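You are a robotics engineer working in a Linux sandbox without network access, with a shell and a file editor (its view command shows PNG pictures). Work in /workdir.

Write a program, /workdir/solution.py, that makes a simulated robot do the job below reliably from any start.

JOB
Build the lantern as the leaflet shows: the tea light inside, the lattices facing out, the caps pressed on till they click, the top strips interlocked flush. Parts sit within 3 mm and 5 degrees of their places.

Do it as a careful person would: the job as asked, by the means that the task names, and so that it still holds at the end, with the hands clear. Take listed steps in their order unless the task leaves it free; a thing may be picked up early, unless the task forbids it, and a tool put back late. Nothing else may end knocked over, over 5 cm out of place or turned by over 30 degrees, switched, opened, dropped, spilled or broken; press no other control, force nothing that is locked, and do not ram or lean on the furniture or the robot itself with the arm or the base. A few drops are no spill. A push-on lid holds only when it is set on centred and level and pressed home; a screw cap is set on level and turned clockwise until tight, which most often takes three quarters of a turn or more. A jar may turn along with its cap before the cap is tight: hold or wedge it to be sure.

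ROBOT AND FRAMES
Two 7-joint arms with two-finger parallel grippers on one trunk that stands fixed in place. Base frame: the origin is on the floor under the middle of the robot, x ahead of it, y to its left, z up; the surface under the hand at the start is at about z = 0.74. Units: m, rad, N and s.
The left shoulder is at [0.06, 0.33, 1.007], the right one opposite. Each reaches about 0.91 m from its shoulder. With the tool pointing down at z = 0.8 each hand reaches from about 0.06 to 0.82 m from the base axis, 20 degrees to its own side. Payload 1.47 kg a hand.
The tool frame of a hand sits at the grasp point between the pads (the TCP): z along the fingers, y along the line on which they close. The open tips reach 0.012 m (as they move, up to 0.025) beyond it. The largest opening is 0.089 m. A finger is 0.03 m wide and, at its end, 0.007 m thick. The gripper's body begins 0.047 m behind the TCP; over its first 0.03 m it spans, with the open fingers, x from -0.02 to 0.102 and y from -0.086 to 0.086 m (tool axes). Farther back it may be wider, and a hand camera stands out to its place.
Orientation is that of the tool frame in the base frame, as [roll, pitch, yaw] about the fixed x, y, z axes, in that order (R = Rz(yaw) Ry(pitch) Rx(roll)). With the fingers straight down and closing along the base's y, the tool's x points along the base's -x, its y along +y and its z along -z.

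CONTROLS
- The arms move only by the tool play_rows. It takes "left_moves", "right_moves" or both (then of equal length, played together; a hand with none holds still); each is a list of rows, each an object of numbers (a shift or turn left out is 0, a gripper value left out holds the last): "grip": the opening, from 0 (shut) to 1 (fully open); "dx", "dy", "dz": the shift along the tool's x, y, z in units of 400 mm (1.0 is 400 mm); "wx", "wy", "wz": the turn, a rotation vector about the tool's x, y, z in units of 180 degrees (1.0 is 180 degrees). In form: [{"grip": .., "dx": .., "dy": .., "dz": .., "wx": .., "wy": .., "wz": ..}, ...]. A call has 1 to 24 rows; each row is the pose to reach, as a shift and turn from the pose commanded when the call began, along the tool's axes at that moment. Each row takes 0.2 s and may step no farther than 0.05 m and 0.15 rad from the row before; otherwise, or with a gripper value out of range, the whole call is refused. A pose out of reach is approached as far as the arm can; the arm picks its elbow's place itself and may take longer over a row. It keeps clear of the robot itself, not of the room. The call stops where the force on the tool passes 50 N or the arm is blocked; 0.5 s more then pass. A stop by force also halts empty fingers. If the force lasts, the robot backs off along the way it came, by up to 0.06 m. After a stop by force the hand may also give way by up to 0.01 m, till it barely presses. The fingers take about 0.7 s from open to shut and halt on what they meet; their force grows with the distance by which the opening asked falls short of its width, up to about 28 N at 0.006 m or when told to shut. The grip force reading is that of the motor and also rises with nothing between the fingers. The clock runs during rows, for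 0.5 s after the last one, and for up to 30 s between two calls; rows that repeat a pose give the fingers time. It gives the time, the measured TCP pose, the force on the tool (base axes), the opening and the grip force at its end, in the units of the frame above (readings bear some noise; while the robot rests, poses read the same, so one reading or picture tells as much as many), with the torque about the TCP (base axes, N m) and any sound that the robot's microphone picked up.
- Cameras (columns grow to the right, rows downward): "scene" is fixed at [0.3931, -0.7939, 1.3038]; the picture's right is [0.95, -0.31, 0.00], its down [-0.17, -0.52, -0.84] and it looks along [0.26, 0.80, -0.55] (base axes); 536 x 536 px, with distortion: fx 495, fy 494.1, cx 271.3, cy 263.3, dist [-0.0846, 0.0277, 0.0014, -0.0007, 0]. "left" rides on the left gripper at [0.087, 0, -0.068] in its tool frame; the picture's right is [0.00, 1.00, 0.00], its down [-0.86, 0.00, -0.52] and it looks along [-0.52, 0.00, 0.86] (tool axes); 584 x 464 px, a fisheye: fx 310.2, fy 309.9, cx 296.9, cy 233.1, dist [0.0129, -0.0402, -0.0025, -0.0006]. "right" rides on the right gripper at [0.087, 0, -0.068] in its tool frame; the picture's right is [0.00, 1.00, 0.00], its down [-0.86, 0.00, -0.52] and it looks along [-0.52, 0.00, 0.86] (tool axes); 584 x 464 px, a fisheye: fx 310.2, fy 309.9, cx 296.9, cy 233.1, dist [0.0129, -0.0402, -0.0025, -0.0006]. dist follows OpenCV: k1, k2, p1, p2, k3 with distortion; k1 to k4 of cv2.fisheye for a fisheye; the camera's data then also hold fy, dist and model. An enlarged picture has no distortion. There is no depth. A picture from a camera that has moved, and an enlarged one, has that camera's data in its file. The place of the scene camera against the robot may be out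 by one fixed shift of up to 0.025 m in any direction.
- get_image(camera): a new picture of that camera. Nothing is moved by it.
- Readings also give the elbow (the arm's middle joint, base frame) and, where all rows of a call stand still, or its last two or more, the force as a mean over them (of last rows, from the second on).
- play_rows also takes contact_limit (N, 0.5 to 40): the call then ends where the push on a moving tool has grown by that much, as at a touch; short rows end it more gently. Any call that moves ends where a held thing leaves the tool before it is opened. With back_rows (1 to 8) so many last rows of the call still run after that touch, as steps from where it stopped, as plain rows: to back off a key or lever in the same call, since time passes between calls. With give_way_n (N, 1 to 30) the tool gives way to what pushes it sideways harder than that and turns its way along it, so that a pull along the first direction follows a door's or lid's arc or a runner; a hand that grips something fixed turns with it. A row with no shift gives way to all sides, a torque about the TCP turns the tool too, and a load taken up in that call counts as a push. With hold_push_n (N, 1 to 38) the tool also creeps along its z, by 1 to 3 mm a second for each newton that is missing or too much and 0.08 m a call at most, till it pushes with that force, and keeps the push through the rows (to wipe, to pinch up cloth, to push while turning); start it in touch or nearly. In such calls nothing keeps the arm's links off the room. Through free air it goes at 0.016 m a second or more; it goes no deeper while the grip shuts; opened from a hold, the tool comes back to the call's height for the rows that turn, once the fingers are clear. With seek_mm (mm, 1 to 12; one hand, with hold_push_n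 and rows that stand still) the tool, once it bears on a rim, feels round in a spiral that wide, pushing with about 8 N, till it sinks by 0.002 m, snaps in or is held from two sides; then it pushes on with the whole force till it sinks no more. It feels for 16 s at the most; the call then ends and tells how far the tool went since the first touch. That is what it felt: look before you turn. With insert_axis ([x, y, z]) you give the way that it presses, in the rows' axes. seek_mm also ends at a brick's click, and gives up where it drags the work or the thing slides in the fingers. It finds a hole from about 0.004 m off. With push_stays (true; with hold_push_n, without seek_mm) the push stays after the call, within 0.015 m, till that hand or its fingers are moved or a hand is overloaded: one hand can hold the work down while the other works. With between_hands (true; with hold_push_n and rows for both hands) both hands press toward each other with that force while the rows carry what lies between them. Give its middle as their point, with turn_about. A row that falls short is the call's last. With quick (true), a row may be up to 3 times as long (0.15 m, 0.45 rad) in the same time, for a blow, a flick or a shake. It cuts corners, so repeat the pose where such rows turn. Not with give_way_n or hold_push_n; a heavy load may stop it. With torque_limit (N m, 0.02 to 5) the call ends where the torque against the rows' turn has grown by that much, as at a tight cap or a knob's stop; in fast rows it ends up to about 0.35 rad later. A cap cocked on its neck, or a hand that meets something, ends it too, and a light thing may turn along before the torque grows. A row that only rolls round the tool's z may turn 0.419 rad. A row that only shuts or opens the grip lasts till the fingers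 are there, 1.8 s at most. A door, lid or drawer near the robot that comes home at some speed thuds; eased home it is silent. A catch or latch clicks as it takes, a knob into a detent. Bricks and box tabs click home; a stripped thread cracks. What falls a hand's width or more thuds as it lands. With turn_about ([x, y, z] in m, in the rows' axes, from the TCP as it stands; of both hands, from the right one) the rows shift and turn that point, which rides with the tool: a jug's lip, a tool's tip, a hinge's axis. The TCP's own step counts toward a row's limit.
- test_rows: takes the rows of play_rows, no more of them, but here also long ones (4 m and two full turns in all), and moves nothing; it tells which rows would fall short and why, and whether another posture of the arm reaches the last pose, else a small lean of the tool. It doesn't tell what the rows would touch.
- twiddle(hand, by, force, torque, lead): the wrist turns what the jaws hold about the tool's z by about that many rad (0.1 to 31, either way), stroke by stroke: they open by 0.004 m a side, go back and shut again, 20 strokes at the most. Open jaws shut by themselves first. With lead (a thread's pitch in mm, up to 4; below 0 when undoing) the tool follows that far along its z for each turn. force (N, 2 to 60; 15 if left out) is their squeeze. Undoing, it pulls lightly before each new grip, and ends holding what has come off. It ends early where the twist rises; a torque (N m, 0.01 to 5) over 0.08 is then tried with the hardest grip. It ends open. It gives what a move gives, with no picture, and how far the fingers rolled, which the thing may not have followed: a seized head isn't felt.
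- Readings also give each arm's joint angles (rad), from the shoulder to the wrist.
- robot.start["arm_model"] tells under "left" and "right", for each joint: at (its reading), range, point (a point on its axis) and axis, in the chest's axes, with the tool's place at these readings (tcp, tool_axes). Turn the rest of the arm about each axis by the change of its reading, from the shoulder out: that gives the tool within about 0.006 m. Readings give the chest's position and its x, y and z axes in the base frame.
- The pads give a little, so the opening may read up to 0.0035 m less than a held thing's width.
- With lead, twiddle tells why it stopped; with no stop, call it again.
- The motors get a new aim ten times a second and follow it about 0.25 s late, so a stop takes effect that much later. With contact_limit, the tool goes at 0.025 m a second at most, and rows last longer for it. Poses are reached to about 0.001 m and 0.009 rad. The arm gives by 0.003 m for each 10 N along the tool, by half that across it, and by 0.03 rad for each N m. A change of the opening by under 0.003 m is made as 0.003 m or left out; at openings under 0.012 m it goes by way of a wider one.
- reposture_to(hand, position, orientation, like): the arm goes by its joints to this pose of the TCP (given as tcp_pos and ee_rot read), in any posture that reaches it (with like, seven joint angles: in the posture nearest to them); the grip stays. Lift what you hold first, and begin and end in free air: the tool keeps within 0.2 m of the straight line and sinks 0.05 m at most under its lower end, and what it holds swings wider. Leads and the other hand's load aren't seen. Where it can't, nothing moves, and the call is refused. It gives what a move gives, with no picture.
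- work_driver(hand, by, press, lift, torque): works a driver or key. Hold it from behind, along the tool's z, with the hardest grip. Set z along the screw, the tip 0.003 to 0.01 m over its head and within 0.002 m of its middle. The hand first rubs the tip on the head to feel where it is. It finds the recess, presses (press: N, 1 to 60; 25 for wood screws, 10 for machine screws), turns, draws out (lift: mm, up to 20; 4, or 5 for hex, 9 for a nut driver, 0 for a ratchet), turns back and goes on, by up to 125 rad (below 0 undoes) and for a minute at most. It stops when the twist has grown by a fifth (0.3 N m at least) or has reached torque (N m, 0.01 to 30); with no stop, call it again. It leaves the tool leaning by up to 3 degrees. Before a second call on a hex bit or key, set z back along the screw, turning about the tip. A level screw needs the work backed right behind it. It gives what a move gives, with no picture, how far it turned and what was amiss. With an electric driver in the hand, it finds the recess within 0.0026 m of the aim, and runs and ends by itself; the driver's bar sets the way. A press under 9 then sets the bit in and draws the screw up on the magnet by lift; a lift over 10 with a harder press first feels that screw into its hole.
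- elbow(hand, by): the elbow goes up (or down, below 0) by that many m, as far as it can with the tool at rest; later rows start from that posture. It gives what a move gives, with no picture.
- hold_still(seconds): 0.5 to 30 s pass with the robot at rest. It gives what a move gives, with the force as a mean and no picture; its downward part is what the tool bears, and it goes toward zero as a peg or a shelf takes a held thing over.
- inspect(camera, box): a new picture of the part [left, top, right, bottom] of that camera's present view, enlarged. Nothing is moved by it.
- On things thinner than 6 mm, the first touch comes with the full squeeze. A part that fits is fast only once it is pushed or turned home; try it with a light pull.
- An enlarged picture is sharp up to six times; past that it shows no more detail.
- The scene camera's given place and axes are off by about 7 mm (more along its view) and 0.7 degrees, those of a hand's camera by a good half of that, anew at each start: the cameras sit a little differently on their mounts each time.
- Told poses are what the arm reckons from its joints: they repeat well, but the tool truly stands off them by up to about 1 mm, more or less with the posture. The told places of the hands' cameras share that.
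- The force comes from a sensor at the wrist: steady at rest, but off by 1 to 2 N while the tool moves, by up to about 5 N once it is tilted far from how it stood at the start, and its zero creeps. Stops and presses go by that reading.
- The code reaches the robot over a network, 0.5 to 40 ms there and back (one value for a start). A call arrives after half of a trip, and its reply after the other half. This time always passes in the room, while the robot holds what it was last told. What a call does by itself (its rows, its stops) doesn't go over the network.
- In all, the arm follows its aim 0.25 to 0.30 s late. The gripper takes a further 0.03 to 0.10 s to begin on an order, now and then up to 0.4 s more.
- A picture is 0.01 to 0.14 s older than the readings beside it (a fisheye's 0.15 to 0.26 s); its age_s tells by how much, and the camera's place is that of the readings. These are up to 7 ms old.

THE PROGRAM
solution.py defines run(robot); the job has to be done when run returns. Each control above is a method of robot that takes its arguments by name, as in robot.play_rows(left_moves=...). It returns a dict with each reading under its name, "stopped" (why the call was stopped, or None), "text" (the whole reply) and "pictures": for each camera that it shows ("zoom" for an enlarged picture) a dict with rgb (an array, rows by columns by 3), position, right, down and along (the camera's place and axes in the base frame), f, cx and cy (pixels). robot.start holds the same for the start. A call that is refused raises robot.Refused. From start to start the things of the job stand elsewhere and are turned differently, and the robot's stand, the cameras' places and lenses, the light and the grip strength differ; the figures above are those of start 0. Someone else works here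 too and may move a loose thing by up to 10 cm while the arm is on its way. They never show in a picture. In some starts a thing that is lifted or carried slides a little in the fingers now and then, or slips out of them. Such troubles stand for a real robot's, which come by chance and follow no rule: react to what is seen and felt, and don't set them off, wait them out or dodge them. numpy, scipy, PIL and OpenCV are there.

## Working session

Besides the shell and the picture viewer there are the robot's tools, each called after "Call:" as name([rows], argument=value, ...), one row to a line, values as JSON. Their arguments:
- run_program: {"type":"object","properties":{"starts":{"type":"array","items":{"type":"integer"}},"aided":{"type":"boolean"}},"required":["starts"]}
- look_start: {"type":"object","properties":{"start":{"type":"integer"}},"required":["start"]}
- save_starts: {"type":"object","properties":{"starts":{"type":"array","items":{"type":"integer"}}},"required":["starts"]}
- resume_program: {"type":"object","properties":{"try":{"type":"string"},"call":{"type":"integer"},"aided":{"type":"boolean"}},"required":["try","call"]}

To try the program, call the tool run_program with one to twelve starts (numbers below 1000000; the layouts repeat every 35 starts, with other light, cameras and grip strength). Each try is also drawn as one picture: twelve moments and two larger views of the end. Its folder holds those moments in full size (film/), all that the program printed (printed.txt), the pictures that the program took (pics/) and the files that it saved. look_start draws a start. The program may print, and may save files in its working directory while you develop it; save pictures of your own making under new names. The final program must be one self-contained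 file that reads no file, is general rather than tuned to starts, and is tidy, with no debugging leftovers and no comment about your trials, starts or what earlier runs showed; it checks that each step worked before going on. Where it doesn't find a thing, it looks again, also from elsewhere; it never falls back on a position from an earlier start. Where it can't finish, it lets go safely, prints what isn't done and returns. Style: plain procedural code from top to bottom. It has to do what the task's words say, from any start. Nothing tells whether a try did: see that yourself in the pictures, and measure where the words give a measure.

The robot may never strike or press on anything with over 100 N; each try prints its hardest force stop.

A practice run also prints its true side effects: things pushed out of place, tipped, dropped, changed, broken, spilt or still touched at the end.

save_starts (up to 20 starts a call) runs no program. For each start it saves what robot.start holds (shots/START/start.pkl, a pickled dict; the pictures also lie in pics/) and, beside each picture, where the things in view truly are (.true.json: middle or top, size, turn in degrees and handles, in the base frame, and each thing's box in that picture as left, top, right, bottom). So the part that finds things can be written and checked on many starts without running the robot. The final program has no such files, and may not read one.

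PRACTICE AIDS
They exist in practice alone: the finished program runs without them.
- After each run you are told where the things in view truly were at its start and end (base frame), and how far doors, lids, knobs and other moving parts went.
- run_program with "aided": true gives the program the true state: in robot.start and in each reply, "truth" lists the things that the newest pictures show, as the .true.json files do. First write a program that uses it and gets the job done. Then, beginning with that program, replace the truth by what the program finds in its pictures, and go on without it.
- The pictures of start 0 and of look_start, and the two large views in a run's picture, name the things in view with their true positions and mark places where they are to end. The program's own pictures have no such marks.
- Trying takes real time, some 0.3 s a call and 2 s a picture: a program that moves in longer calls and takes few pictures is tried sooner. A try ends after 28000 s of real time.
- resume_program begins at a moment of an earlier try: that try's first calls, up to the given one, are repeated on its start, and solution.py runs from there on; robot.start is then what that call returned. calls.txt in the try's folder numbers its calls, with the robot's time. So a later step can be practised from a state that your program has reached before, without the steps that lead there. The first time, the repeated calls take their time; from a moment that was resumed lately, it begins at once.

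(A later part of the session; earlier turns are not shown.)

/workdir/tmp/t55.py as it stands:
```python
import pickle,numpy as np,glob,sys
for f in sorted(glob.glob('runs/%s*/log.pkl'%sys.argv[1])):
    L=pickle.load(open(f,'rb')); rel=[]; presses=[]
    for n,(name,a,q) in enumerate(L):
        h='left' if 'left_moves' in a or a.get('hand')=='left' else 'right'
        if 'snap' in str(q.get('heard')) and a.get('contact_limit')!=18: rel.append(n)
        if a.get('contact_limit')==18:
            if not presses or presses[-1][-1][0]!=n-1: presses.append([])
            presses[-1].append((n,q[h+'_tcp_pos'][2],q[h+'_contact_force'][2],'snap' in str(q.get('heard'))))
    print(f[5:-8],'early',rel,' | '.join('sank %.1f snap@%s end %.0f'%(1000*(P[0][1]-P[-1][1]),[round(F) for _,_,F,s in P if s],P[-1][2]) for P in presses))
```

Call:
run_program(starts=[410,419,386,391,394,395,397,403,404,407,408,412])

```text
start 410: the program ran to its end; ended at 910 s after 498 calls; force stops 0; side effects: none; picture: runs/053_start410/film.png
truly, at the start (base frame, m): 
truly, at the end (base frame, m): lantern base middle [0.56, 0.077, 0.751], turned -178.0 degrees; battery tea light middle [0.561, 0.077, 0.776], turned -18.0 degrees; grooved post middle [0.614, 0.134, 0.83], turned -178.0 degrees; lattice panel middle [0.616, 0.079, 0.824], turned 92.0 degrees; notched strip middle [0.54, 0.077, 0.901], turned -89.0 degrees; grooved post middle [0.507, 0.02, 0.83], turned 2.0 degrees; lattice panel middle [0.563, 0.022, 0.824], turned 2.0 degrees; notched strip middle [0.582, 0.078, 0.901], turned -88.0 degrees; grooved post middle [0.617, 0.024, 0.83], turned 92.0 degrees; lattice panel middle [0.56, 0.132, 0.824], turned -178.0 degrees; notched strip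 middle [0.561, 0.098, 0.901], turned -179.0 degrees; grooved post middle [0.504, 0.13, 0.83], turned -88.0 degrees; lattice panel middle [0.506, 0.075, 0.824], turned -88.0 degrees; notched strip middle [0.562, 0.056, 0.901], turned -178.0 degrees; lantern top frame middle [0.561, 0.077, 0.894], turned -178.0 degrees; cherry cap middle [0.507, 0.02, 0.911], turned -12.0 degrees
266 Trouble: the cap is not in the fingers
497 The lantern is built.

start 419: the program ran to its end; ended at 773 s after 447 calls; force stops 0; side effects: none; picture: runs/053_start419/film.png
truly, at the start (base frame, m): 
truly, at the end (base frame, m): lantern base middle [0.577, 0.127, 0.751], turned -48.0 degrees; battery tea light middle [0.578, 0.128, 0.776], turned 34.0 degrees; grooved post middle [0.581, 0.205, 0.83], turned -138.0 degrees; lattice panel middle [0.615, 0.086, 0.824], turned 42.0 degrees; notched strip middle [0.592, 0.111, 0.901], turned -138.0 degrees; grooved post middle [0.655, 0.123, 0.83], turned 133.0 degrees; lattice panel middle [0.618, 0.164, 0.824], turned 132.0 degrees; notched strip middle [0.564, 0.143, 0.901], turned -138.0 degrees; grooved post middle [0.574, 0.049, 0.83], turned 42.0 degrees; lattice panel middle [0.54, 0.168, 0.824], turned -138.0 degrees; notched strip middle [0.594, 0.141, 0.901], turned -48.0 degrees; grooved post middle [0.5, 0.131, 0.83], turned -48.0 degrees; lattice panel middle [0.537, 0.09, 0.824], turned -48.0 degrees; notched strip middle [0.562, 0.113, 0.901], turned -48.0 degrees; lantern top frame middle [0.578, 0.127, 0.894], turned -138.0 degrees; cherry cap middle [0.581, 0.205, 0.911], turned -43.0 degrees
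446 The lantern is built.

start 386: the program ran to its end; ended at 743 s after 439 calls; force stops 0; side effects: none; picture: runs/053_start386/film.png
truly, at the start (base frame, m): lantern base middle [0.699, 0.162, 0.751], turned 37.0 degrees; battery tea light middle [0.476, 0.234, 0.76], turned -155.0 degrees; grooved post middle [0.52, 0.03, 0.826], turned -180.0 degrees; lattice panel middle [0.53, 0.38, 0.806], turned -90.0 degrees; notched strip middle [0.869, -0.062, 0.748], turned -37.0 degrees; grooved post middle [0.585, 0.03, 0.826], turned 90.0 degrees; lattice panel middle [0.59, 0.38, 0.806], turned -90.0 degrees; notched strip middle [0.519, -0.196, 0.748], turned 42.0 degrees; grooved post middle [0.65, 0.03, 0.826], turned 90.0 degrees; lattice panel middle [0.65, 0.38, 0.806], turned -90.0 degrees; notched strip middle [0.639, -0.072, 0.748], turned -76.0 degrees; grooved post middle [0.715, 0.03, 0.826], turned -180.0 degrees; lattice panel middle [0.71, 0.38, 0.806], turned -90.0 degrees; notched strip middle [0.595, -0.088, 0.748], turned -95.0 degrees; lantern top frame middle [0.589, 0.589, 0.747], turned -76.0 degrees; cherry cap middle [0.521, -0.055, 0.749], turned -156.0 degrees
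truly, at the end (base frame, m): lantern base middle [0.529, 0.182, 0.751], turned 26.0 degrees; battery tea light middle [0.529, 0.183, 0.776], turned 171.0 degrees; grooved post middle [0.455, 0.207, 0.83], turned -64.0 degrees; lattice panel middle [0.579, 0.207, 0.824], turned 116.0 degrees; notched strip middle [0.51, 0.173, 0.901], turned 117.0 degrees; grooved post middle [0.554, 0.256, 0.83], turned -154.0 degrees; lattice panel middle [0.505, 0.232, 0.824], turned -154.0 degrees; notched strip middle [0.548, 0.191, 0.901], turned -63.0 degrees; grooved post middle [0.504, 0.108, 0.83], turned 26.0 degrees; lattice panel middle [0.48, 0.157, 0.824], turned -64.0 degrees; notched strip middle [0.539, 0.163, 0.901], turned 26.0 degrees; grooved post middle [0.603, 0.157, 0.83], turned 116.0 degrees; lattice panel middle [0.554, 0.133, 0.824], turned 27.0 degrees; notched strip middle [0.52, 0.201, 0.901], turned 27.0 degrees; lantern top frame middle [0.529, 0.182, 0.894], turned -153.0 degrees; cherry cap middle [0.554, 0.256, 0.911], turned -158.0 degrees
438 The lantern is built.

start 391: the program ran to its end; ended at 806 s after 461 calls; force stops 0; side effects: none; picture: runs/053_start391/film.png
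truly, at the start (base frame, m): lantern base middle [0.679, 0.144, 0.751], turned -81.0 degrees; battery tea light middle [0.504, -0.125, 0.76], turned 76.0 degrees; grooved post middle [0.57, -0.02, 0.826], turned -180.0 degrees; lattice panel middle [0.58, 0.33, 0.806], turned -90.0 degrees; notched strip middle [0.606, -0.173, 0.748], turned 112.0 degrees; grooved post middle [0.635, -0.02, 0.826], turned 90.0 degrees; lattice panel middle [0.64, 0.33, 0.806], turned -90.0 degrees; notched strip middle [0.541, 0.174, 0.748], turned 66.0 degrees; grooved post middle [0.7, -0.02, 0.826], turned 90.0 degrees; lattice panel middle [0.7, 0.33, 0.806], turned -90.0 degrees; notched strip middle [0.679, -0.135, 0.748], turned -83.0 degrees; grooved post middle [0.765, -0.02, 0.826], turned -180.0 degrees; lattice panel middle [0.76, 0.33, 0.806], turned -90.0 degrees; notched strip middle [0.834, -0.075, 0.748], turned -77.0 degrees; lantern top frame middle [0.761, 0.523, 0.747], turned -32.0 degrees; cherry cap middle [0.545, -0.188, 0.749], turned 175.0 degrees
truly, at the end (base frame, m): lantern base middle [0.56, 0.105, 0.751], turned -91.0 degrees; battery tea light middle [0.561, 0.105, 0.776], turned 45.0 degrees; grooved post middle [0.616, 0.159, 0.83], turned 179.0 degrees; lattice panel middle [0.615, 0.104, 0.824], turned 89.0 degrees; notched strip middle [0.54, 0.105, 0.901], turned -90.0 degrees; grooved post middle [0.505, 0.05, 0.83], turned -1.0 degrees; lattice panel middle [0.56, 0.05, 0.824], turned 0.0 degrees; notched strip middle [0.582, 0.104, 0.901], turned 90.0 degrees; grooved post middle [0.615, 0.049, 0.83], turned 90.0 degrees; lattice panel middle [0.506, 0.105, 0.824], turned -91.0 degrees; notched strip middle [0.561, 0.084, 0.901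], turned -1.0 degrees; grooved post middle [0.506, 0.16, 0.83], turned -91.0 degrees; lattice panel middle [0.562, 0.16, 0.824], turned 179.0 degrees; notched strip middle [0.561, 0.126, 0.901], turned 180.0 degrees; lantern top frame middle [0.561, 0.104, 0.894], turned -90.0 degrees; cherry cap middle [0.616, 0.159, 0.911], turned 143.0 degrees
459 The lantern is built.

start 394: the program ran to its end; ended at 724 s after 413 calls; force stops 0; side effects: none; picture: runs/053_start394/film.png
truly, at the start (base frame, m): lantern base middle [0.666, 0.038, 0.751], turned -91.0 degrees; battery tea light middle [0.46, 0.117, 0.76], turned 64.0 degrees; grooved post middle [0.52, -0.12, 0.826], turned -180.0 degrees; lattice panel middle [0.53, 0.23, 0.806], turned -90.0 degrees; notched strip middle [0.502, -0.016, 0.748], turned -46.0 degrees; grooved post middle [0.585, -0.12, 0.826], turned 90.0 degrees; lattice panel middle [0.59, 0.23, 0.806], turned -90.0 degrees; notched strip middle [0.798, -0.362, 0.748], turned -126.0 degrees; grooved post middle [0.65, -0.12, 0.826], turned 90.0 degrees; lattice panel middle [0.65, 0.23, 0.806], turned -90.0 degrees; notched strip middle [0.568, -0.267, 0.748], turned -60.0 degrees; grooved post middle [0.715, -0.12, 0.826], turned -180.0 degrees; lattice panel middle [0.71, 0.23, 0.806], turned -90.0 degrees; notched strip middle [0.649, -0.223, 0.748], turned -87.0 degrees; lantern top frame middle [0.658, 0.415, 0.747], turned 125.0 degrees; cherry cap middle [0.532, -0.421, 0.749], turned 72.0 degrees
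truly, at the end (base frame, m): lantern base middle [0.516, 0.008, 0.751], turned -97.0 degrees; battery tea light middle [0.516, 0.009, 0.776], turned 27.0 degrees; grooved post middle [0.454, -0.039, 0.83], turned -7.0 degrees; lattice panel middle [0.57, 0.002, 0.824], turned 83.0 degrees; notched strip middle [0.495, 0.011, 0.901], turned 83.0 degrees; grooved post middle [0.577, 0.056, 0.83], turned 173.0 degrees; lattice panel middle [0.51, -0.046, 0.824], turned -7.0 degrees; notched strip middle [0.537, 0.006, 0.901], turned -97.0 degrees; grooved post middle [0.564, -0.053, 0.83], turned 83.0 degrees; lattice panel middle [0.523, 0.063, 0.824], turned 173.0 degrees; notched strip middle [0.514, -0.013, 0.901], turned -7.0 degrees; grooved post middle [0.468, 0.07, 0.83], turned -97.0 degrees; lattice panel middle [0.461, 0.016, 0.824], turned -97.0 degrees; notched strip middle [0.519, 0.029, 0.901], turned -7.0 degrees; lantern top frame middle [0.516, 0.008, 0.894], turned -7.0 degrees; cherry cap middle [0.577, 0.056, 0.911], turned 93.0 degrees
412 The lantern is built.

start 395: the program ran to its end; ended at 739 s after 435 calls; force stops 0; side effects: none; picture: runs/053_start395/film.png
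truly, at the start (base frame, m): lantern base middle [0.69, 0.095, 0.751], turned 158.0 degrees; battery tea light middle [0.461, -0.021, 0.76], turned -134.0 degrees; grooved post middle [0.52, -0.07, 0.826], turned -180.0 degrees; lattice panel middle [0.53, 0.28, 0.806], turned -90.0 degrees; notched strip middle [0.852, -0.11, 0.748], turned 57.0 degrees; grooved post middle [0.585, -0.07, 0.826], turned 90.0 degrees; lattice panel middle [0.59, 0.28, 0.806], turned -90.0 degrees; notched strip middle [0.446, -0.286, 0.748], turned -61.0 degrees; grooved post middle [0.65, -0.07, 0.826], turned 90.0 degrees; lattice panel middle [0.65, 0.28, 0.806], turned -90.0 degrees; notched strip middle [0.591, -0.169, 0.748], turned -87.0 degrees; grooved post middle [0.715, -0.07, 0.826], turned -180.0 degrees; lattice panel middle [0.71, 0.28, 0.806], turned -90.0 degrees; notched strip middle [0.723, -0.177, 0.748], turned -79.0 degrees; lantern top frame middle [0.577, 0.478, 0.747], turned 154.0 degrees; cherry cap middle [0.747, -0.286, 0.749], turned -131.0 degrees
truly, at the end (base frame, m): lantern base middle [0.554, 0.07, 0.751], turned 160.0 degrees; battery tea light middle [0.554, 0.069, 0.776], turned 177.0 degrees; grooved post middle [0.625, 0.103, 0.83], turned 160.0 degrees; lattice panel middle [0.606, 0.052, 0.824], turned 71.0 degrees; notched strip middle [0.561, 0.09, 0.901], turned -20.0 degrees; grooved post middle [0.484, 0.036, 0.83], turned -20.0 degrees; lattice panel middle [0.573, 0.121, 0.824], turned 160.0 degrees; notched strip middle [0.547, 0.05, 0.901], turned -20.0 degrees; grooved post middle [0.588, -0.001, 0.83], turned 70.0 degrees; lattice panel middle [0.536, 0.018, 0.824], turned -20.0 degrees; notched strip middle [0.574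, 0.063, 0.901], turned -110.0 degrees; grooved post middle [0.521, 0.14, 0.83], turned -109.0 degrees; lattice panel middle [0.502, 0.088, 0.824], turned -110.0 degrees; notched strip middle [0.535, 0.077, 0.901], turned 71.0 degrees; lantern top frame middle [0.554, 0.07, 0.894], turned 70.0 degrees; cherry cap middle [0.484, 0.036, 0.911], turned 177.0 degrees
434 The lantern is built.

start 397: the program ran to its end; ended at 769 s after 445 calls; force stops 0; side effects: none; picture: runs/053_start397/film.png
truly, at the start (base frame, m): lantern base middle [0.585, 0.19, 0.751], turned -90.0 degrees; battery tea light middle [0.708, 0.234, 0.76], turned 47.0 degrees; grooved post middle [0.47, 0.03, 0.826], turned -180.0 degrees; lattice panel middle [0.48, 0.38, 0.806], turned -90.0 degrees; notched strip middle [0.749, -0.003, 0.748], turned 24.0 degrees; grooved post middle [0.535, 0.03, 0.826], turned 90.0 degrees; lattice panel middle [0.54, 0.38, 0.806], turned -90.0 degrees; notched strip middle [0.431, 0.111, 0.748], turned -20.0 degrees; grooved post middle [0.6, 0.03, 0.826], turned 90.0 degrees; lattice panel middle [0.6, 0.38, 0.806], turned -90.0 degrees; notched strip middle [0.694, -0.124, 0.748], turned -97.0 degrees; grooved post middle [0.665, 0.03, 0.826], turned -180.0 degrees; lattice panel middle [0.66, 0.38, 0.806], turned -90.0 degrees; notched strip middle [0.622, -0.073, 0.748], turned -71.0 degrees; lantern top frame middle [0.553, 0.591, 0.747], turned 56.0 degrees; cherry cap middle [0.408, -0.011, 0.749], turned 142.0 degrees
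truly, at the end (base frame, m): lantern base middle [0.483, 0.154, 0.751], turned -86.0 degrees; battery tea light middle [0.484, 0.153, 0.776], turned 21.0 degrees; grooved post middle [0.425, 0.205, 0.83], turned -86.0 degrees; lattice panel middle [0.538, 0.157, 0.824], turned 94.0 degrees; notched strip middle [0.482, 0.174, 0.901], turned 4.0 degrees; grooved post middle [0.534, 0.212, 0.83], turned -176.0 degrees; lattice panel middle [0.48, 0.209, 0.824], turned -176.0 degrees; notched strip middle [0.485, 0.132, 0.901], turned 4.0 degrees; grooved post middle [0.432, 0.095, 0.83], turned 4.0 degrees; lattice panel middle [0.487, 0.099, 0.824], turned 4.0 degrees; notched strip middle [0.463, 0.152, 0.901], turned -86.0 degrees; grooved post middle [0.542, 0.102, 0.83], turned 94.0 degrees; lattice panel middle [0.429, 0.149, 0.824], turned -86.0 degrees; notched strip middle [0.505, 0.154, 0.901], turned -86.0 degrees; lantern top frame middle [0.484, 0.153, 0.894], turned 4.0 degrees; cherry cap middle [0.534, 0.212, 0.911], turned 148.0 degrees
444 The lantern is built.

start 403: the program ran to its end; ended at 778 s after 439 calls; force stops 0; side effects: none; picture: runs/053_start403/film.png
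truly, at the start (base frame, m): lantern base middle [0.72, 0.215, 0.751], turned 97.0 degrees; battery tea light middle [0.449, -0.186, 0.76], turned 134.0 degrees; grooved post middle [0.52, 0.03, 0.826], turned 180.0 degrees; lattice panel middle [0.53, 0.38, 0.806], turned -90.0 degrees; notched strip middle [0.506, 0.196, 0.748], turned 78.0 degrees; grooved post middle [0.585, 0.03, 0.826], turned 90.0 degrees; lattice panel middle [0.59, 0.38, 0.806], turned -90.0 degrees; notched strip middle [0.465, -0.079, 0.748], turned 25.0 degrees; grooved post middle [0.65, 0.03, 0.826], turned 90.0 degrees; lattice panel middle [0.65, 0.38, 0.806], turned -90.0 degrees; notched strip middle [0.569, -0.142, 0.748], turned -87.0 degrees; grooved post middle [0.715, 0.03, 0.826], turned 180.0 degrees; lattice panel middle [0.71, 0.38, 0.806], turned -90.0 degrees; notched strip middle [0.666, -0.118, 0.748], turned -108.0 degrees; lantern top frame middle [0.539, 0.561, 0.747], turned -104.0 degrees; cherry cap middle [0.59, -0.283, 0.749], turned -106.0 degrees
truly, at the end (base frame, m): lantern base middle [0.51, 0.153, 0.751], turned 86.0 degrees; battery tea light middle [0.51, 0.152, 0.776], turned 99.0 degrees; grooved post middle [0.46, 0.212, 0.83], turned -94.0 degrees; lattice panel middle [0.565, 0.149, 0.824], turned 86.0 degrees; notched strip middle [0.509, 0.132, 0.901], turned -4.0 degrees; grooved post middle [0.57, 0.203, 0.83], turned 176.0 degrees; lattice panel middle [0.515, 0.208, 0.824], turned 176.0 degrees; notched strip middle [0.512, 0.174, 0.901], turned -4.0 degrees; grooved post middle [0.451, 0.102, 0.83], turned -4.0 degrees; lattice panel middle [0.455, 0.157, 0.824], turned -94.0 degrees; notched strip middle [0.532, 0.151, 0.901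], turned -95.0 degrees; grooved post middle [0.561, 0.093, 0.83], turned 86.0 degrees; lattice panel middle [0.507, 0.098, 0.824], turned -4.0 degrees; notched strip middle [0.489, 0.154, 0.901], turned -94.0 degrees; lantern top frame middle [0.511, 0.153, 0.894], turned 176.0 degrees; cherry cap middle [0.451, 0.102, 0.911], turned -143.0 degrees
437 The lantern is built.

start 404: the program ran to its end; ended at 749 s after 425 calls; force stops 0; side effects: none; picture: runs/053_start404/film.png
truly, at the start (base frame, m): lantern base middle [0.563, 0.086, 0.751], turned -81.0 degrees; battery tea light middle [0.735, 0.239, 0.76], turned -144.0 degrees; grooved post middle [0.47, -0.07, 0.826], turned -180.0 degrees; lattice panel middle [0.48, 0.28, 0.806], turned -90.0 degrees; notched strip middle [0.464, -0.303, 0.748], turned 19.0 degrees; grooved post middle [0.535, -0.07, 0.826], turned 90.0 degrees; lattice panel middle [0.54, 0.28, 0.806], turned -90.0 degrees; notched strip middle [0.696, 0.066, 0.748], turned 121.0 degrees; grooved post middle [0.6, -0.07, 0.826], turned 90.0 degrees; lattice panel middle [0.6, 0.28, 0.806], turned -90.0 degrees; notched strip middle [0.558, -0.206, 0.748], turned -92.0 degrees; grooved post middle [0.665, -0.07, 0.826], turned -180.0 degrees; lattice panel middle [0.66, 0.28, 0.806], turned -90.0 degrees; notched strip middle [0.739, -0.14, 0.748], turned -83.0 degrees; lantern top frame middle [0.473, 0.46, 0.747], turned 146.0 degrees; cherry cap middle [0.84, -0.241, 0.749], turned 121.0 degrees
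truly, at the end (base frame, m): lantern base middle [0.484, 0.085, 0.751], turned -81.0 degrees; battery tea light middle [0.484, 0.085, 0.776], turned -166.0 degrees; grooved post middle [0.53, 0.148, 0.83], turned -171.0 degrees; lattice panel middle [0.539, 0.093, 0.824], turned 99.0 degrees; notched strip middle [0.463, 0.082, 0.901], turned 98.0 degrees; grooved post middle [0.438, 0.022, 0.83], turned 9.0 degrees; lattice panel middle [0.476, 0.14, 0.824], turned -171.0 degrees; notched strip middle [0.505, 0.088, 0.901], turned 98.0 degrees; grooved post middle [0.547, 0.039, 0.83], turned 98.0 degrees; lattice panel middle [0.493, 0.031, 0.824], turned 9.0 degrees; notched strip middle [0.481, 0.106, 0.901], turned -171.0 degrees; grooved post middle [0.421, 0.131, 0.83], turned -81.0 degrees; lattice panel middle [0.43, 0.077, 0.824], turned -81.0 degrees; notched strip middle [0.487, 0.064, 0.901], turned 9.0 degrees; lantern top frame middle [0.484, 0.085, 0.894], turned 99.0 degrees; cherry cap middle [0.547, 0.039, 0.911], turned -138.0 degrees
39 Trouble: the lantern is not where it was
424 The lantern is built.

start 407: the program ran to its end; ended at 778 s after 460 calls; force stops 0; side effects: none; picture: runs/053_start407/film.png
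truly, at the start (base frame, m): lantern base middle [0.699, 0.078, 0.751], turned -79.0 degrees; battery tea light middle [0.463, 0.26, 0.76], turned 122.0 degrees; grooved post middle [0.52, -0.07, 0.826], turned -180.0 degrees; lattice panel middle [0.53, 0.28, 0.806], turned -90.0 degrees; notched strip middle [0.534, 0.17, 0.748], turned 2.0 degrees; grooved post middle [0.585, -0.07, 0.826], turned 90.0 degrees; lattice panel middle [0.59, 0.28, 0.806], turned -90.0 degrees; notched strip middle [0.483, -0.004, 0.748], turned -1.0 degrees; grooved post middle [0.65, -0.07, 0.826], turned 90.0 degrees; lattice panel middle [0.65, 0.28, 0.806], turned -90.0 degrees; notched strip middle [0.569, -0.23, 0.748], turned -90.0 degrees; grooved post middle [0.715, -0.07, 0.826], turned -180.0 degrees; lattice panel middle [0.71, 0.28, 0.806], turned -90.0 degrees; notched strip middle [0.657, -0.234, 0.748], turned -89.0 degrees; lantern top frame middle [0.703, 0.457, 0.747], turned 49.0 degrees; cherry cap middle [0.584, 0.051, 0.749], turned -162.0 degrees
truly, at the end (base frame, m): lantern base middle [0.561, 0.065, 0.751], turned -72.0 degrees; battery tea light middle [0.561, 0.065, 0.776], turned 170.0 degrees; grooved post middle [0.597, 0.134, 0.83], turned -162.0 degrees; lattice panel middle [0.614, 0.082, 0.824], turned 108.0 degrees; notched strip middle [0.555, 0.085, 0.901], turned 18.0 degrees; grooved post middle [0.631, 0.029, 0.83], turned 108.0 degrees; lattice panel middle [0.579, 0.013, 0.824], turned 18.0 degrees; notched strip middle [0.568, 0.045, 0.901], turned 17.0 degrees; grooved post middle [0.526, -0.004, 0.83], turned 18.0 degrees; lattice panel middle [0.545, 0.118, 0.824], turned -162.0 degrees; notched strip middle [0.582, 0.071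, 0.901], turned -72.0 degrees; grooved post middle [0.492, 0.1, 0.83], turned -72.0 degrees; lattice panel middle [0.509, 0.048, 0.824], turned -72.0 degrees; notched strip middle [0.541, 0.058, 0.901], turned -72.0 degrees; lantern top frame middle [0.562, 0.065, 0.894], turned 18.0 degrees; cherry cap middle [0.597, 0.134, 0.911], turned -176.0 degrees
459 The lantern is built.

start 408: the program ran to its end; ended at 778 s after 467 calls; force stops 0; side effects: none; picture: runs/053_start408/film.png
truly, at the start (base frame, m): lantern base middle [0.759, 0.208, 0.751], turned 103.0 degrees; battery tea light middle [0.483, 0.217, 0.76], turned 150.0 degrees; grooved post middle [0.57, 0.08, 0.826], turned 180.0 degrees; lattice panel middle [0.58, 0.43, 0.806], turned -90.0 degrees; notched strip middle [0.6, -0.22, 0.748], turned -171.0 degrees; grooved post middle [0.635, 0.08, 0.826], turned 90.0 degrees; lattice panel middle [0.64, 0.43, 0.806], turned -90.0 degrees; notched strip middle [0.561, 0.291, 0.748], turned 151.0 degrees; grooved post middle [0.7, 0.08, 0.826], turned 90.0 degrees; lattice panel middle [0.7, 0.43, 0.806], turned -90.0 degrees; notched strip middle [0.662, -0.044, 0.748], turned -61.0 degrees; grooved post middle [0.765, 0.08, 0.826], turned 180.0 degrees; lattice panel middle [0.76, 0.43, 0.806], turned -90.0 degrees; notched strip middle [0.736, -0.065, 0.748], turned -100.0 degrees; lantern top frame middle [0.726, 0.605, 0.747], turned 5.0 degrees; cherry cap middle [0.573, 0.213, 0.749], turned -176.0 degrees
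truly, at the end (base frame, m): lantern base middle [0.621, 0.243, 0.751], turned 113.0 degrees; battery tea light middle [0.621, 0.243, 0.776], turned 143.0 degrees; grooved post middle [0.549, 0.272, 0.83], turned -67.0 degrees; lattice panel middle [0.644, 0.193, 0.824], turned 23.0 degrees; notched strip middle [0.641, 0.252, 0.901], turned 113.0 degrees; grooved post middle [0.651, 0.315, 0.83], turned -157.0 degrees; lattice panel middle [0.672, 0.264, 0.824], turned 113.0 degrees; notched strip middle [0.603, 0.235, 0.901], turned 113.0 degrees; grooved post middle [0.593, 0.171, 0.83], turned 23.0 degrees; lattice panel middle [0.571, 0.221, 0.824], turned -67.0 degrees; notched strip middle [0.614, 0.262, 0.901], turned 23.0 degrees; grooved post middle [0.694, 0.214, 0.83], turned 113.0 degrees; lattice panel middle [0.6, 0.294, 0.824], turned -157.0 degrees; notched strip middle [0.63, 0.224, 0.901], turned -157.0 degrees; lantern top frame middle [0.622, 0.243, 0.894], turned -67.0 degrees; cherry cap middle [0.651, 0.315, 0.911], turned -153.0 degrees
466 The lantern is built.

start 412: the program ran to its end; ended at 750 s after 448 calls; force stops 0; side effects: none; picture: runs/053_start412/film.png
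truly, at the start (base frame, m): lantern base middle [0.479, 0.221, 0.751], turned -177.0 degrees; battery tea light middle [0.665, 0.249, 0.76], turned 154.0 degrees; grooved post middle [0.47, 0.03, 0.826], turned -180.0 degrees; lattice panel middle [0.48, 0.38, 0.806], turned -90.0 degrees; notched strip middle [0.494, 0.095, 0.748], turned -179.0 degrees; grooved post middle [0.535, 0.03, 0.826], turned 90.0 degrees; lattice panel middle [0.54, 0.38, 0.806], turned -90.0 degrees; notched strip middle [0.776, -0.199, 0.748], turned -29.0 degrees; grooved post middle [0.6, 0.03, 0.826], turned 90.0 degrees; lattice panel middle [0.6, 0.38, 0.806], turned -90.0 degrees; notched strip middle [0.603, -0.066, 0.748], turned -97.0 degrees; grooved post middle [0.665, 0.03, 0.826], turned -180.0 degrees; lattice panel middle [0.66, 0.38, 0.806], turned -90.0 degrees; notched strip middle [0.526, -0.064, 0.748], turned -56.0 degrees; lantern top frame middle [0.623, 0.563, 0.747], turned 70.0 degrees; cherry cap middle [0.798, -0.29, 0.749], turned 121.0 degrees
truly, at the end (base frame, m): lantern base middle [0.449, 0.173, 0.751], turned -180.0 degrees; battery tea light middle [0.45, 0.174, 0.776], turned 124.0 degrees; grooved post middle [0.394, 0.228, 0.829], turned -90.0 degrees; lattice panel middle [0.505, 0.173, 0.824], turned 90.0 degrees; notched strip middle [0.471, 0.173, 0.901], turned -90.0 degrees; grooved post middle [0.504, 0.228, 0.83], turned -179.0 degrees; lattice panel middle [0.449, 0.228, 0.824], turned -180.0 degrees; notched strip middle [0.429, 0.173, 0.901], turned 90.0 degrees; grooved post middle [0.395, 0.117, 0.83], turned 0.0 degrees; lattice panel middle [0.45, 0.118, 0.824], turned 0.0 degrees; notched strip middle [0.45, 0.151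, 0.901], turned 0.0 degrees; grooved post middle [0.505, 0.118, 0.83], turned 90.0 degrees; lattice panel middle [0.394, 0.172, 0.824], turned -90.0 degrees; notched strip middle [0.45, 0.194, 0.901], turned 0.0 degrees; lantern top frame middle [0.449, 0.173, 0.894], turned 0.0 degrees; cherry cap middle [0.395, 0.117, 0.911], turned -118.0 degrees
442 The lantern is built.
```

```bash
cd /workdir && python tmp/t55.py 053 2>&1 | tail -60; for d in runs/053_start*; do echo $d; grep -h "lattice" $d/trace.txt | head -8 | tr '\n' ';'; echo; done
```

```text
053_start386 early [] sank 1.4 snap@[17] end 22 | sank 1.5 snap@[19] end 26 | sank 1.3 snap@[17] end 28 | sank 1.4 snap@[18] end 23
053_start391 early [] sank 1.1 snap@[18] end 23 | sank 1.2 snap@[17] end 26 | sank 1.3 snap@[15] end 28 | sank 1.6 snap@[15] end 23
053_start394 early [] sank 1.3 snap@[15] end 24 | sank 1.1 snap@[17] end 24 | sank 1.0 snap@[19] end 23 | sank 1.1 snap@[18] end 23
053_start395 early [] sank 1.0 snap@[16] end 25 | sank 0.6 snap@[7] end 26 | sank 0.9 snap@[18] end 25 | sank 1.1 snap@[20] end 27
053_start397 early [] sank 1.3 snap@[20] end 26 | sank 1.1 snap@[20] end 26 | sank 1.2 snap@[18] end 24 | sank 1.3 snap@[18] end 23
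053_start403 early [] sank 1.5 snap@[16] end 24 | sank 1.1 snap@[14] end 25 | sank 1.3 snap@[17] end 24 | sank 1.2 snap@[20] end 27
053_start404 early [] sank 1.3 snap@[18] end 27 | sank 1.2 snap@[18] end 24 | sank 1.5 snap@[15] end 24 | sank 1.4 snap@[18] end 23
053_start407 early [] sank 1.1 snap@[18] end 25 | sank 1.1 snap@[16] end 26 | sank 1.6 snap@[16] end 26 | sank 1.2 snap@[15] end 23
053_start408 early [] sank 1.0 snap@[18] end 23 | sank 0.3 snap@[8] end 24 | sank 1.5 snap@[14] end 25 | sank 1.4 snap@[18] end 26
053_start410 early [] sank 1.4 snap@[14] end 24 | sank 1.3 snap@[18] end 23 | sank 1.2 snap@[16] end 28 | sank 1.3 snap@[18] end 22
053_start412 early [] sank 1.2 snap@[19] end 25 | sank 1.1 snap@[16] end 23 | sank 1.2 snap@[15] end 29 | sank 1.0 snap@[18] end 25
053_start419 early [] sank 1.4 snap@[14] end 27 | sank 0.9 snap@[18] end 24 | sank 1.5 snap@[16] end 27 | sank 1.1 snap@[17] end 22
runs/053_start386
  lattice 0 0 -51 198 0.57;  lattice 242 524 -54 110 0.57;  lattice 301 669 0 0 0.57;  lattice 349 826 0 0 0.57;
runs/053_start391
  lattice 223 579 -30 68 0.57;  lattice 279 703 0 0 0.57;  lattice 228 594 0 0 0.57;  lattice 133 902 0 0 0.57;
runs/053_start394
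  lattice 15 63 -62 197 0.57;  lattice 185 576 0 0 0.57;  lattice 184 604 0 0 0.57;  lattice 238 944 0 0 0.57;
runs/053_start395
  lattice 33 64 -71 371 0.57;  lattice 215 585 0 0 0.57;  lattice 235 634 0 0 0.57;  lattice 241 700 0 0 0.57;
runs/053_start397
  lattice 0 0 -82 447 0.57;  lattice 13 24 -63 195 0.57;  lattice 220 566 -5 11 0.57;  lattice 321 740 0 0 0.57;
runs/053_start403
  lattice 0 0 -52 197 0.57;  lattice 261 545 -41 82 0.57;  lattice 334 686 0 0 0.57;  lattice 345 807 0 0 0.57;
runs/053_start404
  lattice 0 0 -121 380 0.57;  lattice 48 96 -30 216 0.57;  lattice 198 575 0 0 0.57;  lattice 188 575 0 0 0.57;
runs/053_start407
  lattice 13 29 -96 324 0.57;  lattice 255 585 0 0 0.57;  lattice 234 592 0 0 0.57;  lattice 272 702 0 0 0.57;
runs/053_start408
  lattice 92 333 -70 175 0.57;  lattice 183 456 0 0 0.57;  lattice 316 804 0 0 0.57;  lattice 304 749 0 0 0.57;
runs/053_start410
  lattice 153 552 -9 25 0.57;  lattice 190 611 0 0 0.57;  lattice 201 587 0 0 0.57;  lattice 154 1160 0 0 0.57;  lattice 54 169 0 0 0.57;
runs/053_start412
  lattice 0 0 -127 458 0.57;  lattice 9 14 -70 195 0.57;  lattice 288 577 -13 29 0.57;  lattice 366 736 0 0 0.57;
runs/053_start419
  lattice 226 578 -24 86 0.57;  lattice 257 651 0 0 0.57;  lattice 229 642 0 0 0.57;  lattice 145 924 0 0 0.57;
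```

```bash
cd /workdir && grep -n -B12 -A25 "Trouble" runs/053_start410/trace.txt | cut -c1-200 | head -80; grep -n -B8 -A8 "Trouble" runs/053_start404/trace.txt | cut -c1-200
```

```text
189-  align [-0.28  0.44 -3.8  -4.36 -4.61  9.16]
190-    #47 lantern m=0.90 [-0.27 -0.29 -0.8  -0.1   0.   -0.01]
191-    #47 frame m=0.97 [-0.53  0.4   0.13 -0.22  0.02  0.14]
192-  align [-0.63 -0.15 -0.56  0.72  1.82 -0.63]
193-  down 3 1.1 [0.1, 0.1, 0.0]
194-    #48 lantern m=0.90 [ 0.05 -0.02  0.23 -0.01 -0.03 -0.05]
195-    #48 frame m=0.94 [-0.12  0.24 -0.42 -0.31  0.07 -0.19]
196-  seat 0.94 [-0.12  0.24 -0.42 -0.31  0.07 -0.19]
197-== call 259 step t=492 wall=522
198-  unwind left [-1.18 -0.33  0.31  1.92  0.1   1.54 -0.18] 1.0
199-    #49 cap m=1.00 [-1.82 -0.75  1.59 -0.   -0.01 -0.  ]
200-  width 0.0 [-1.0, -0.5, 2.8] 22.3
201:Trouble: the cap is not in the fingers
202-== call 266 step t=510 wall=532
203-  unwind right [ 2.81 -1.15 -2.33  1.25 -1.43  0.61  1.02] 1.0
204-  spots [[0.898, -0.163, 0.752], [0.894, -0.015, 0.825], [0.853, -0.652, 0.934]] [11.2   2.7   2.67]
205-  filling 0.53 30
206-  filling -0.23 14
207-  filling -0.06 31
208-  filling -0.23 18
209-  filling 0.79 21
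210-  fits [1.05 1.05 1.05 1.05 1.05 1.05 1.05 1.05] 1.05
211-    #50 cap m=1.05 [ 0.  0.  0. -0.  0.  0.]
212-    #51 cap m=1.05 [ 0.  0.  0. -0.  0.  0.]
213-    #52 cap m=1.05 [ 0.  0.  0. -0.  0.  0.]
214-    #53 cap m=1.05 [ 0.  0.  0. -0.  0.  0.]
215-found cap 1.05 [0.8981, -0.1654, 0.7499] [-0. -0.  1.] False
216-    #54 cap m=1.00 [-0.69 -0.43  0.64  0.01  0.   -0.  ]
217-  width 0.0199 [0.3, -0.1, 0.4] 27.9
218-cap right 0
219-    #55 lantern m=0.88 [ 0.28 -1.64 -0.34 -0.07  0.25 -0.11]
220-    #55 lantern m=0.92 [ 0.06  0.02 -0.35  0.    0.    0.03]
221-    #55 cap m=0.92 [ 0.5   0.83 -0.08  0.01  0.51  0.01]
222-  align [ 0.14 -0.84 -5.73 -7.62 -0.15 -0.  ]
223-  down 3 2.7 [0.7, 0.4, 0.8]
224-    #56 lantern m=0.92 [-0.03  0.02 -1.25 -0.12  0.12  0.1 ]
225-    #56 lantern m=0.98 [-0.04  0.08 -0.13 -0.    0.   -0.17]
226-    #56 cap m=0.99 [ 0.04  0.26  3.77 -0.25  0.07 -0.  ]
13-  post 2
14-  lattice 0 0 -121 380 0.57
15-  lattice 48 96 -30 216 0.57
16-  lattice 198 575 0 0 0.57
17-  lattice 188 575 0 0 0.57
18-== call 37 step t=83 wall=145
19-site [0.56 0.09] [0.55 0.08]
20-    #1 lantern m=0.27 [ 0.34  6.88  0.21 -0.01  0.01 -1.1 ]
21:Trouble: the lantern is not where it was
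22-== call 39 step t=104 wall=156
23-site [0.48 0.09] [0.48 0.09]
24-== call 73 step t=178 wall=209
25-    #2 light m=0.92 [ 0.74 -1.62  3.29 -0.04  0.01 -0.  ]
26-  width 0.0369 [-0.1, 0.3, 0.3] 27.5
27-light left 0
28-    #3 lantern m=0.94 [ 1.08 -2.02  1.93 -0.01  0.09  0.31]
29-    #3 light m=0.97 [ 0.06  0.82  1.07 -0.04 -0.78 -0.  ]
```

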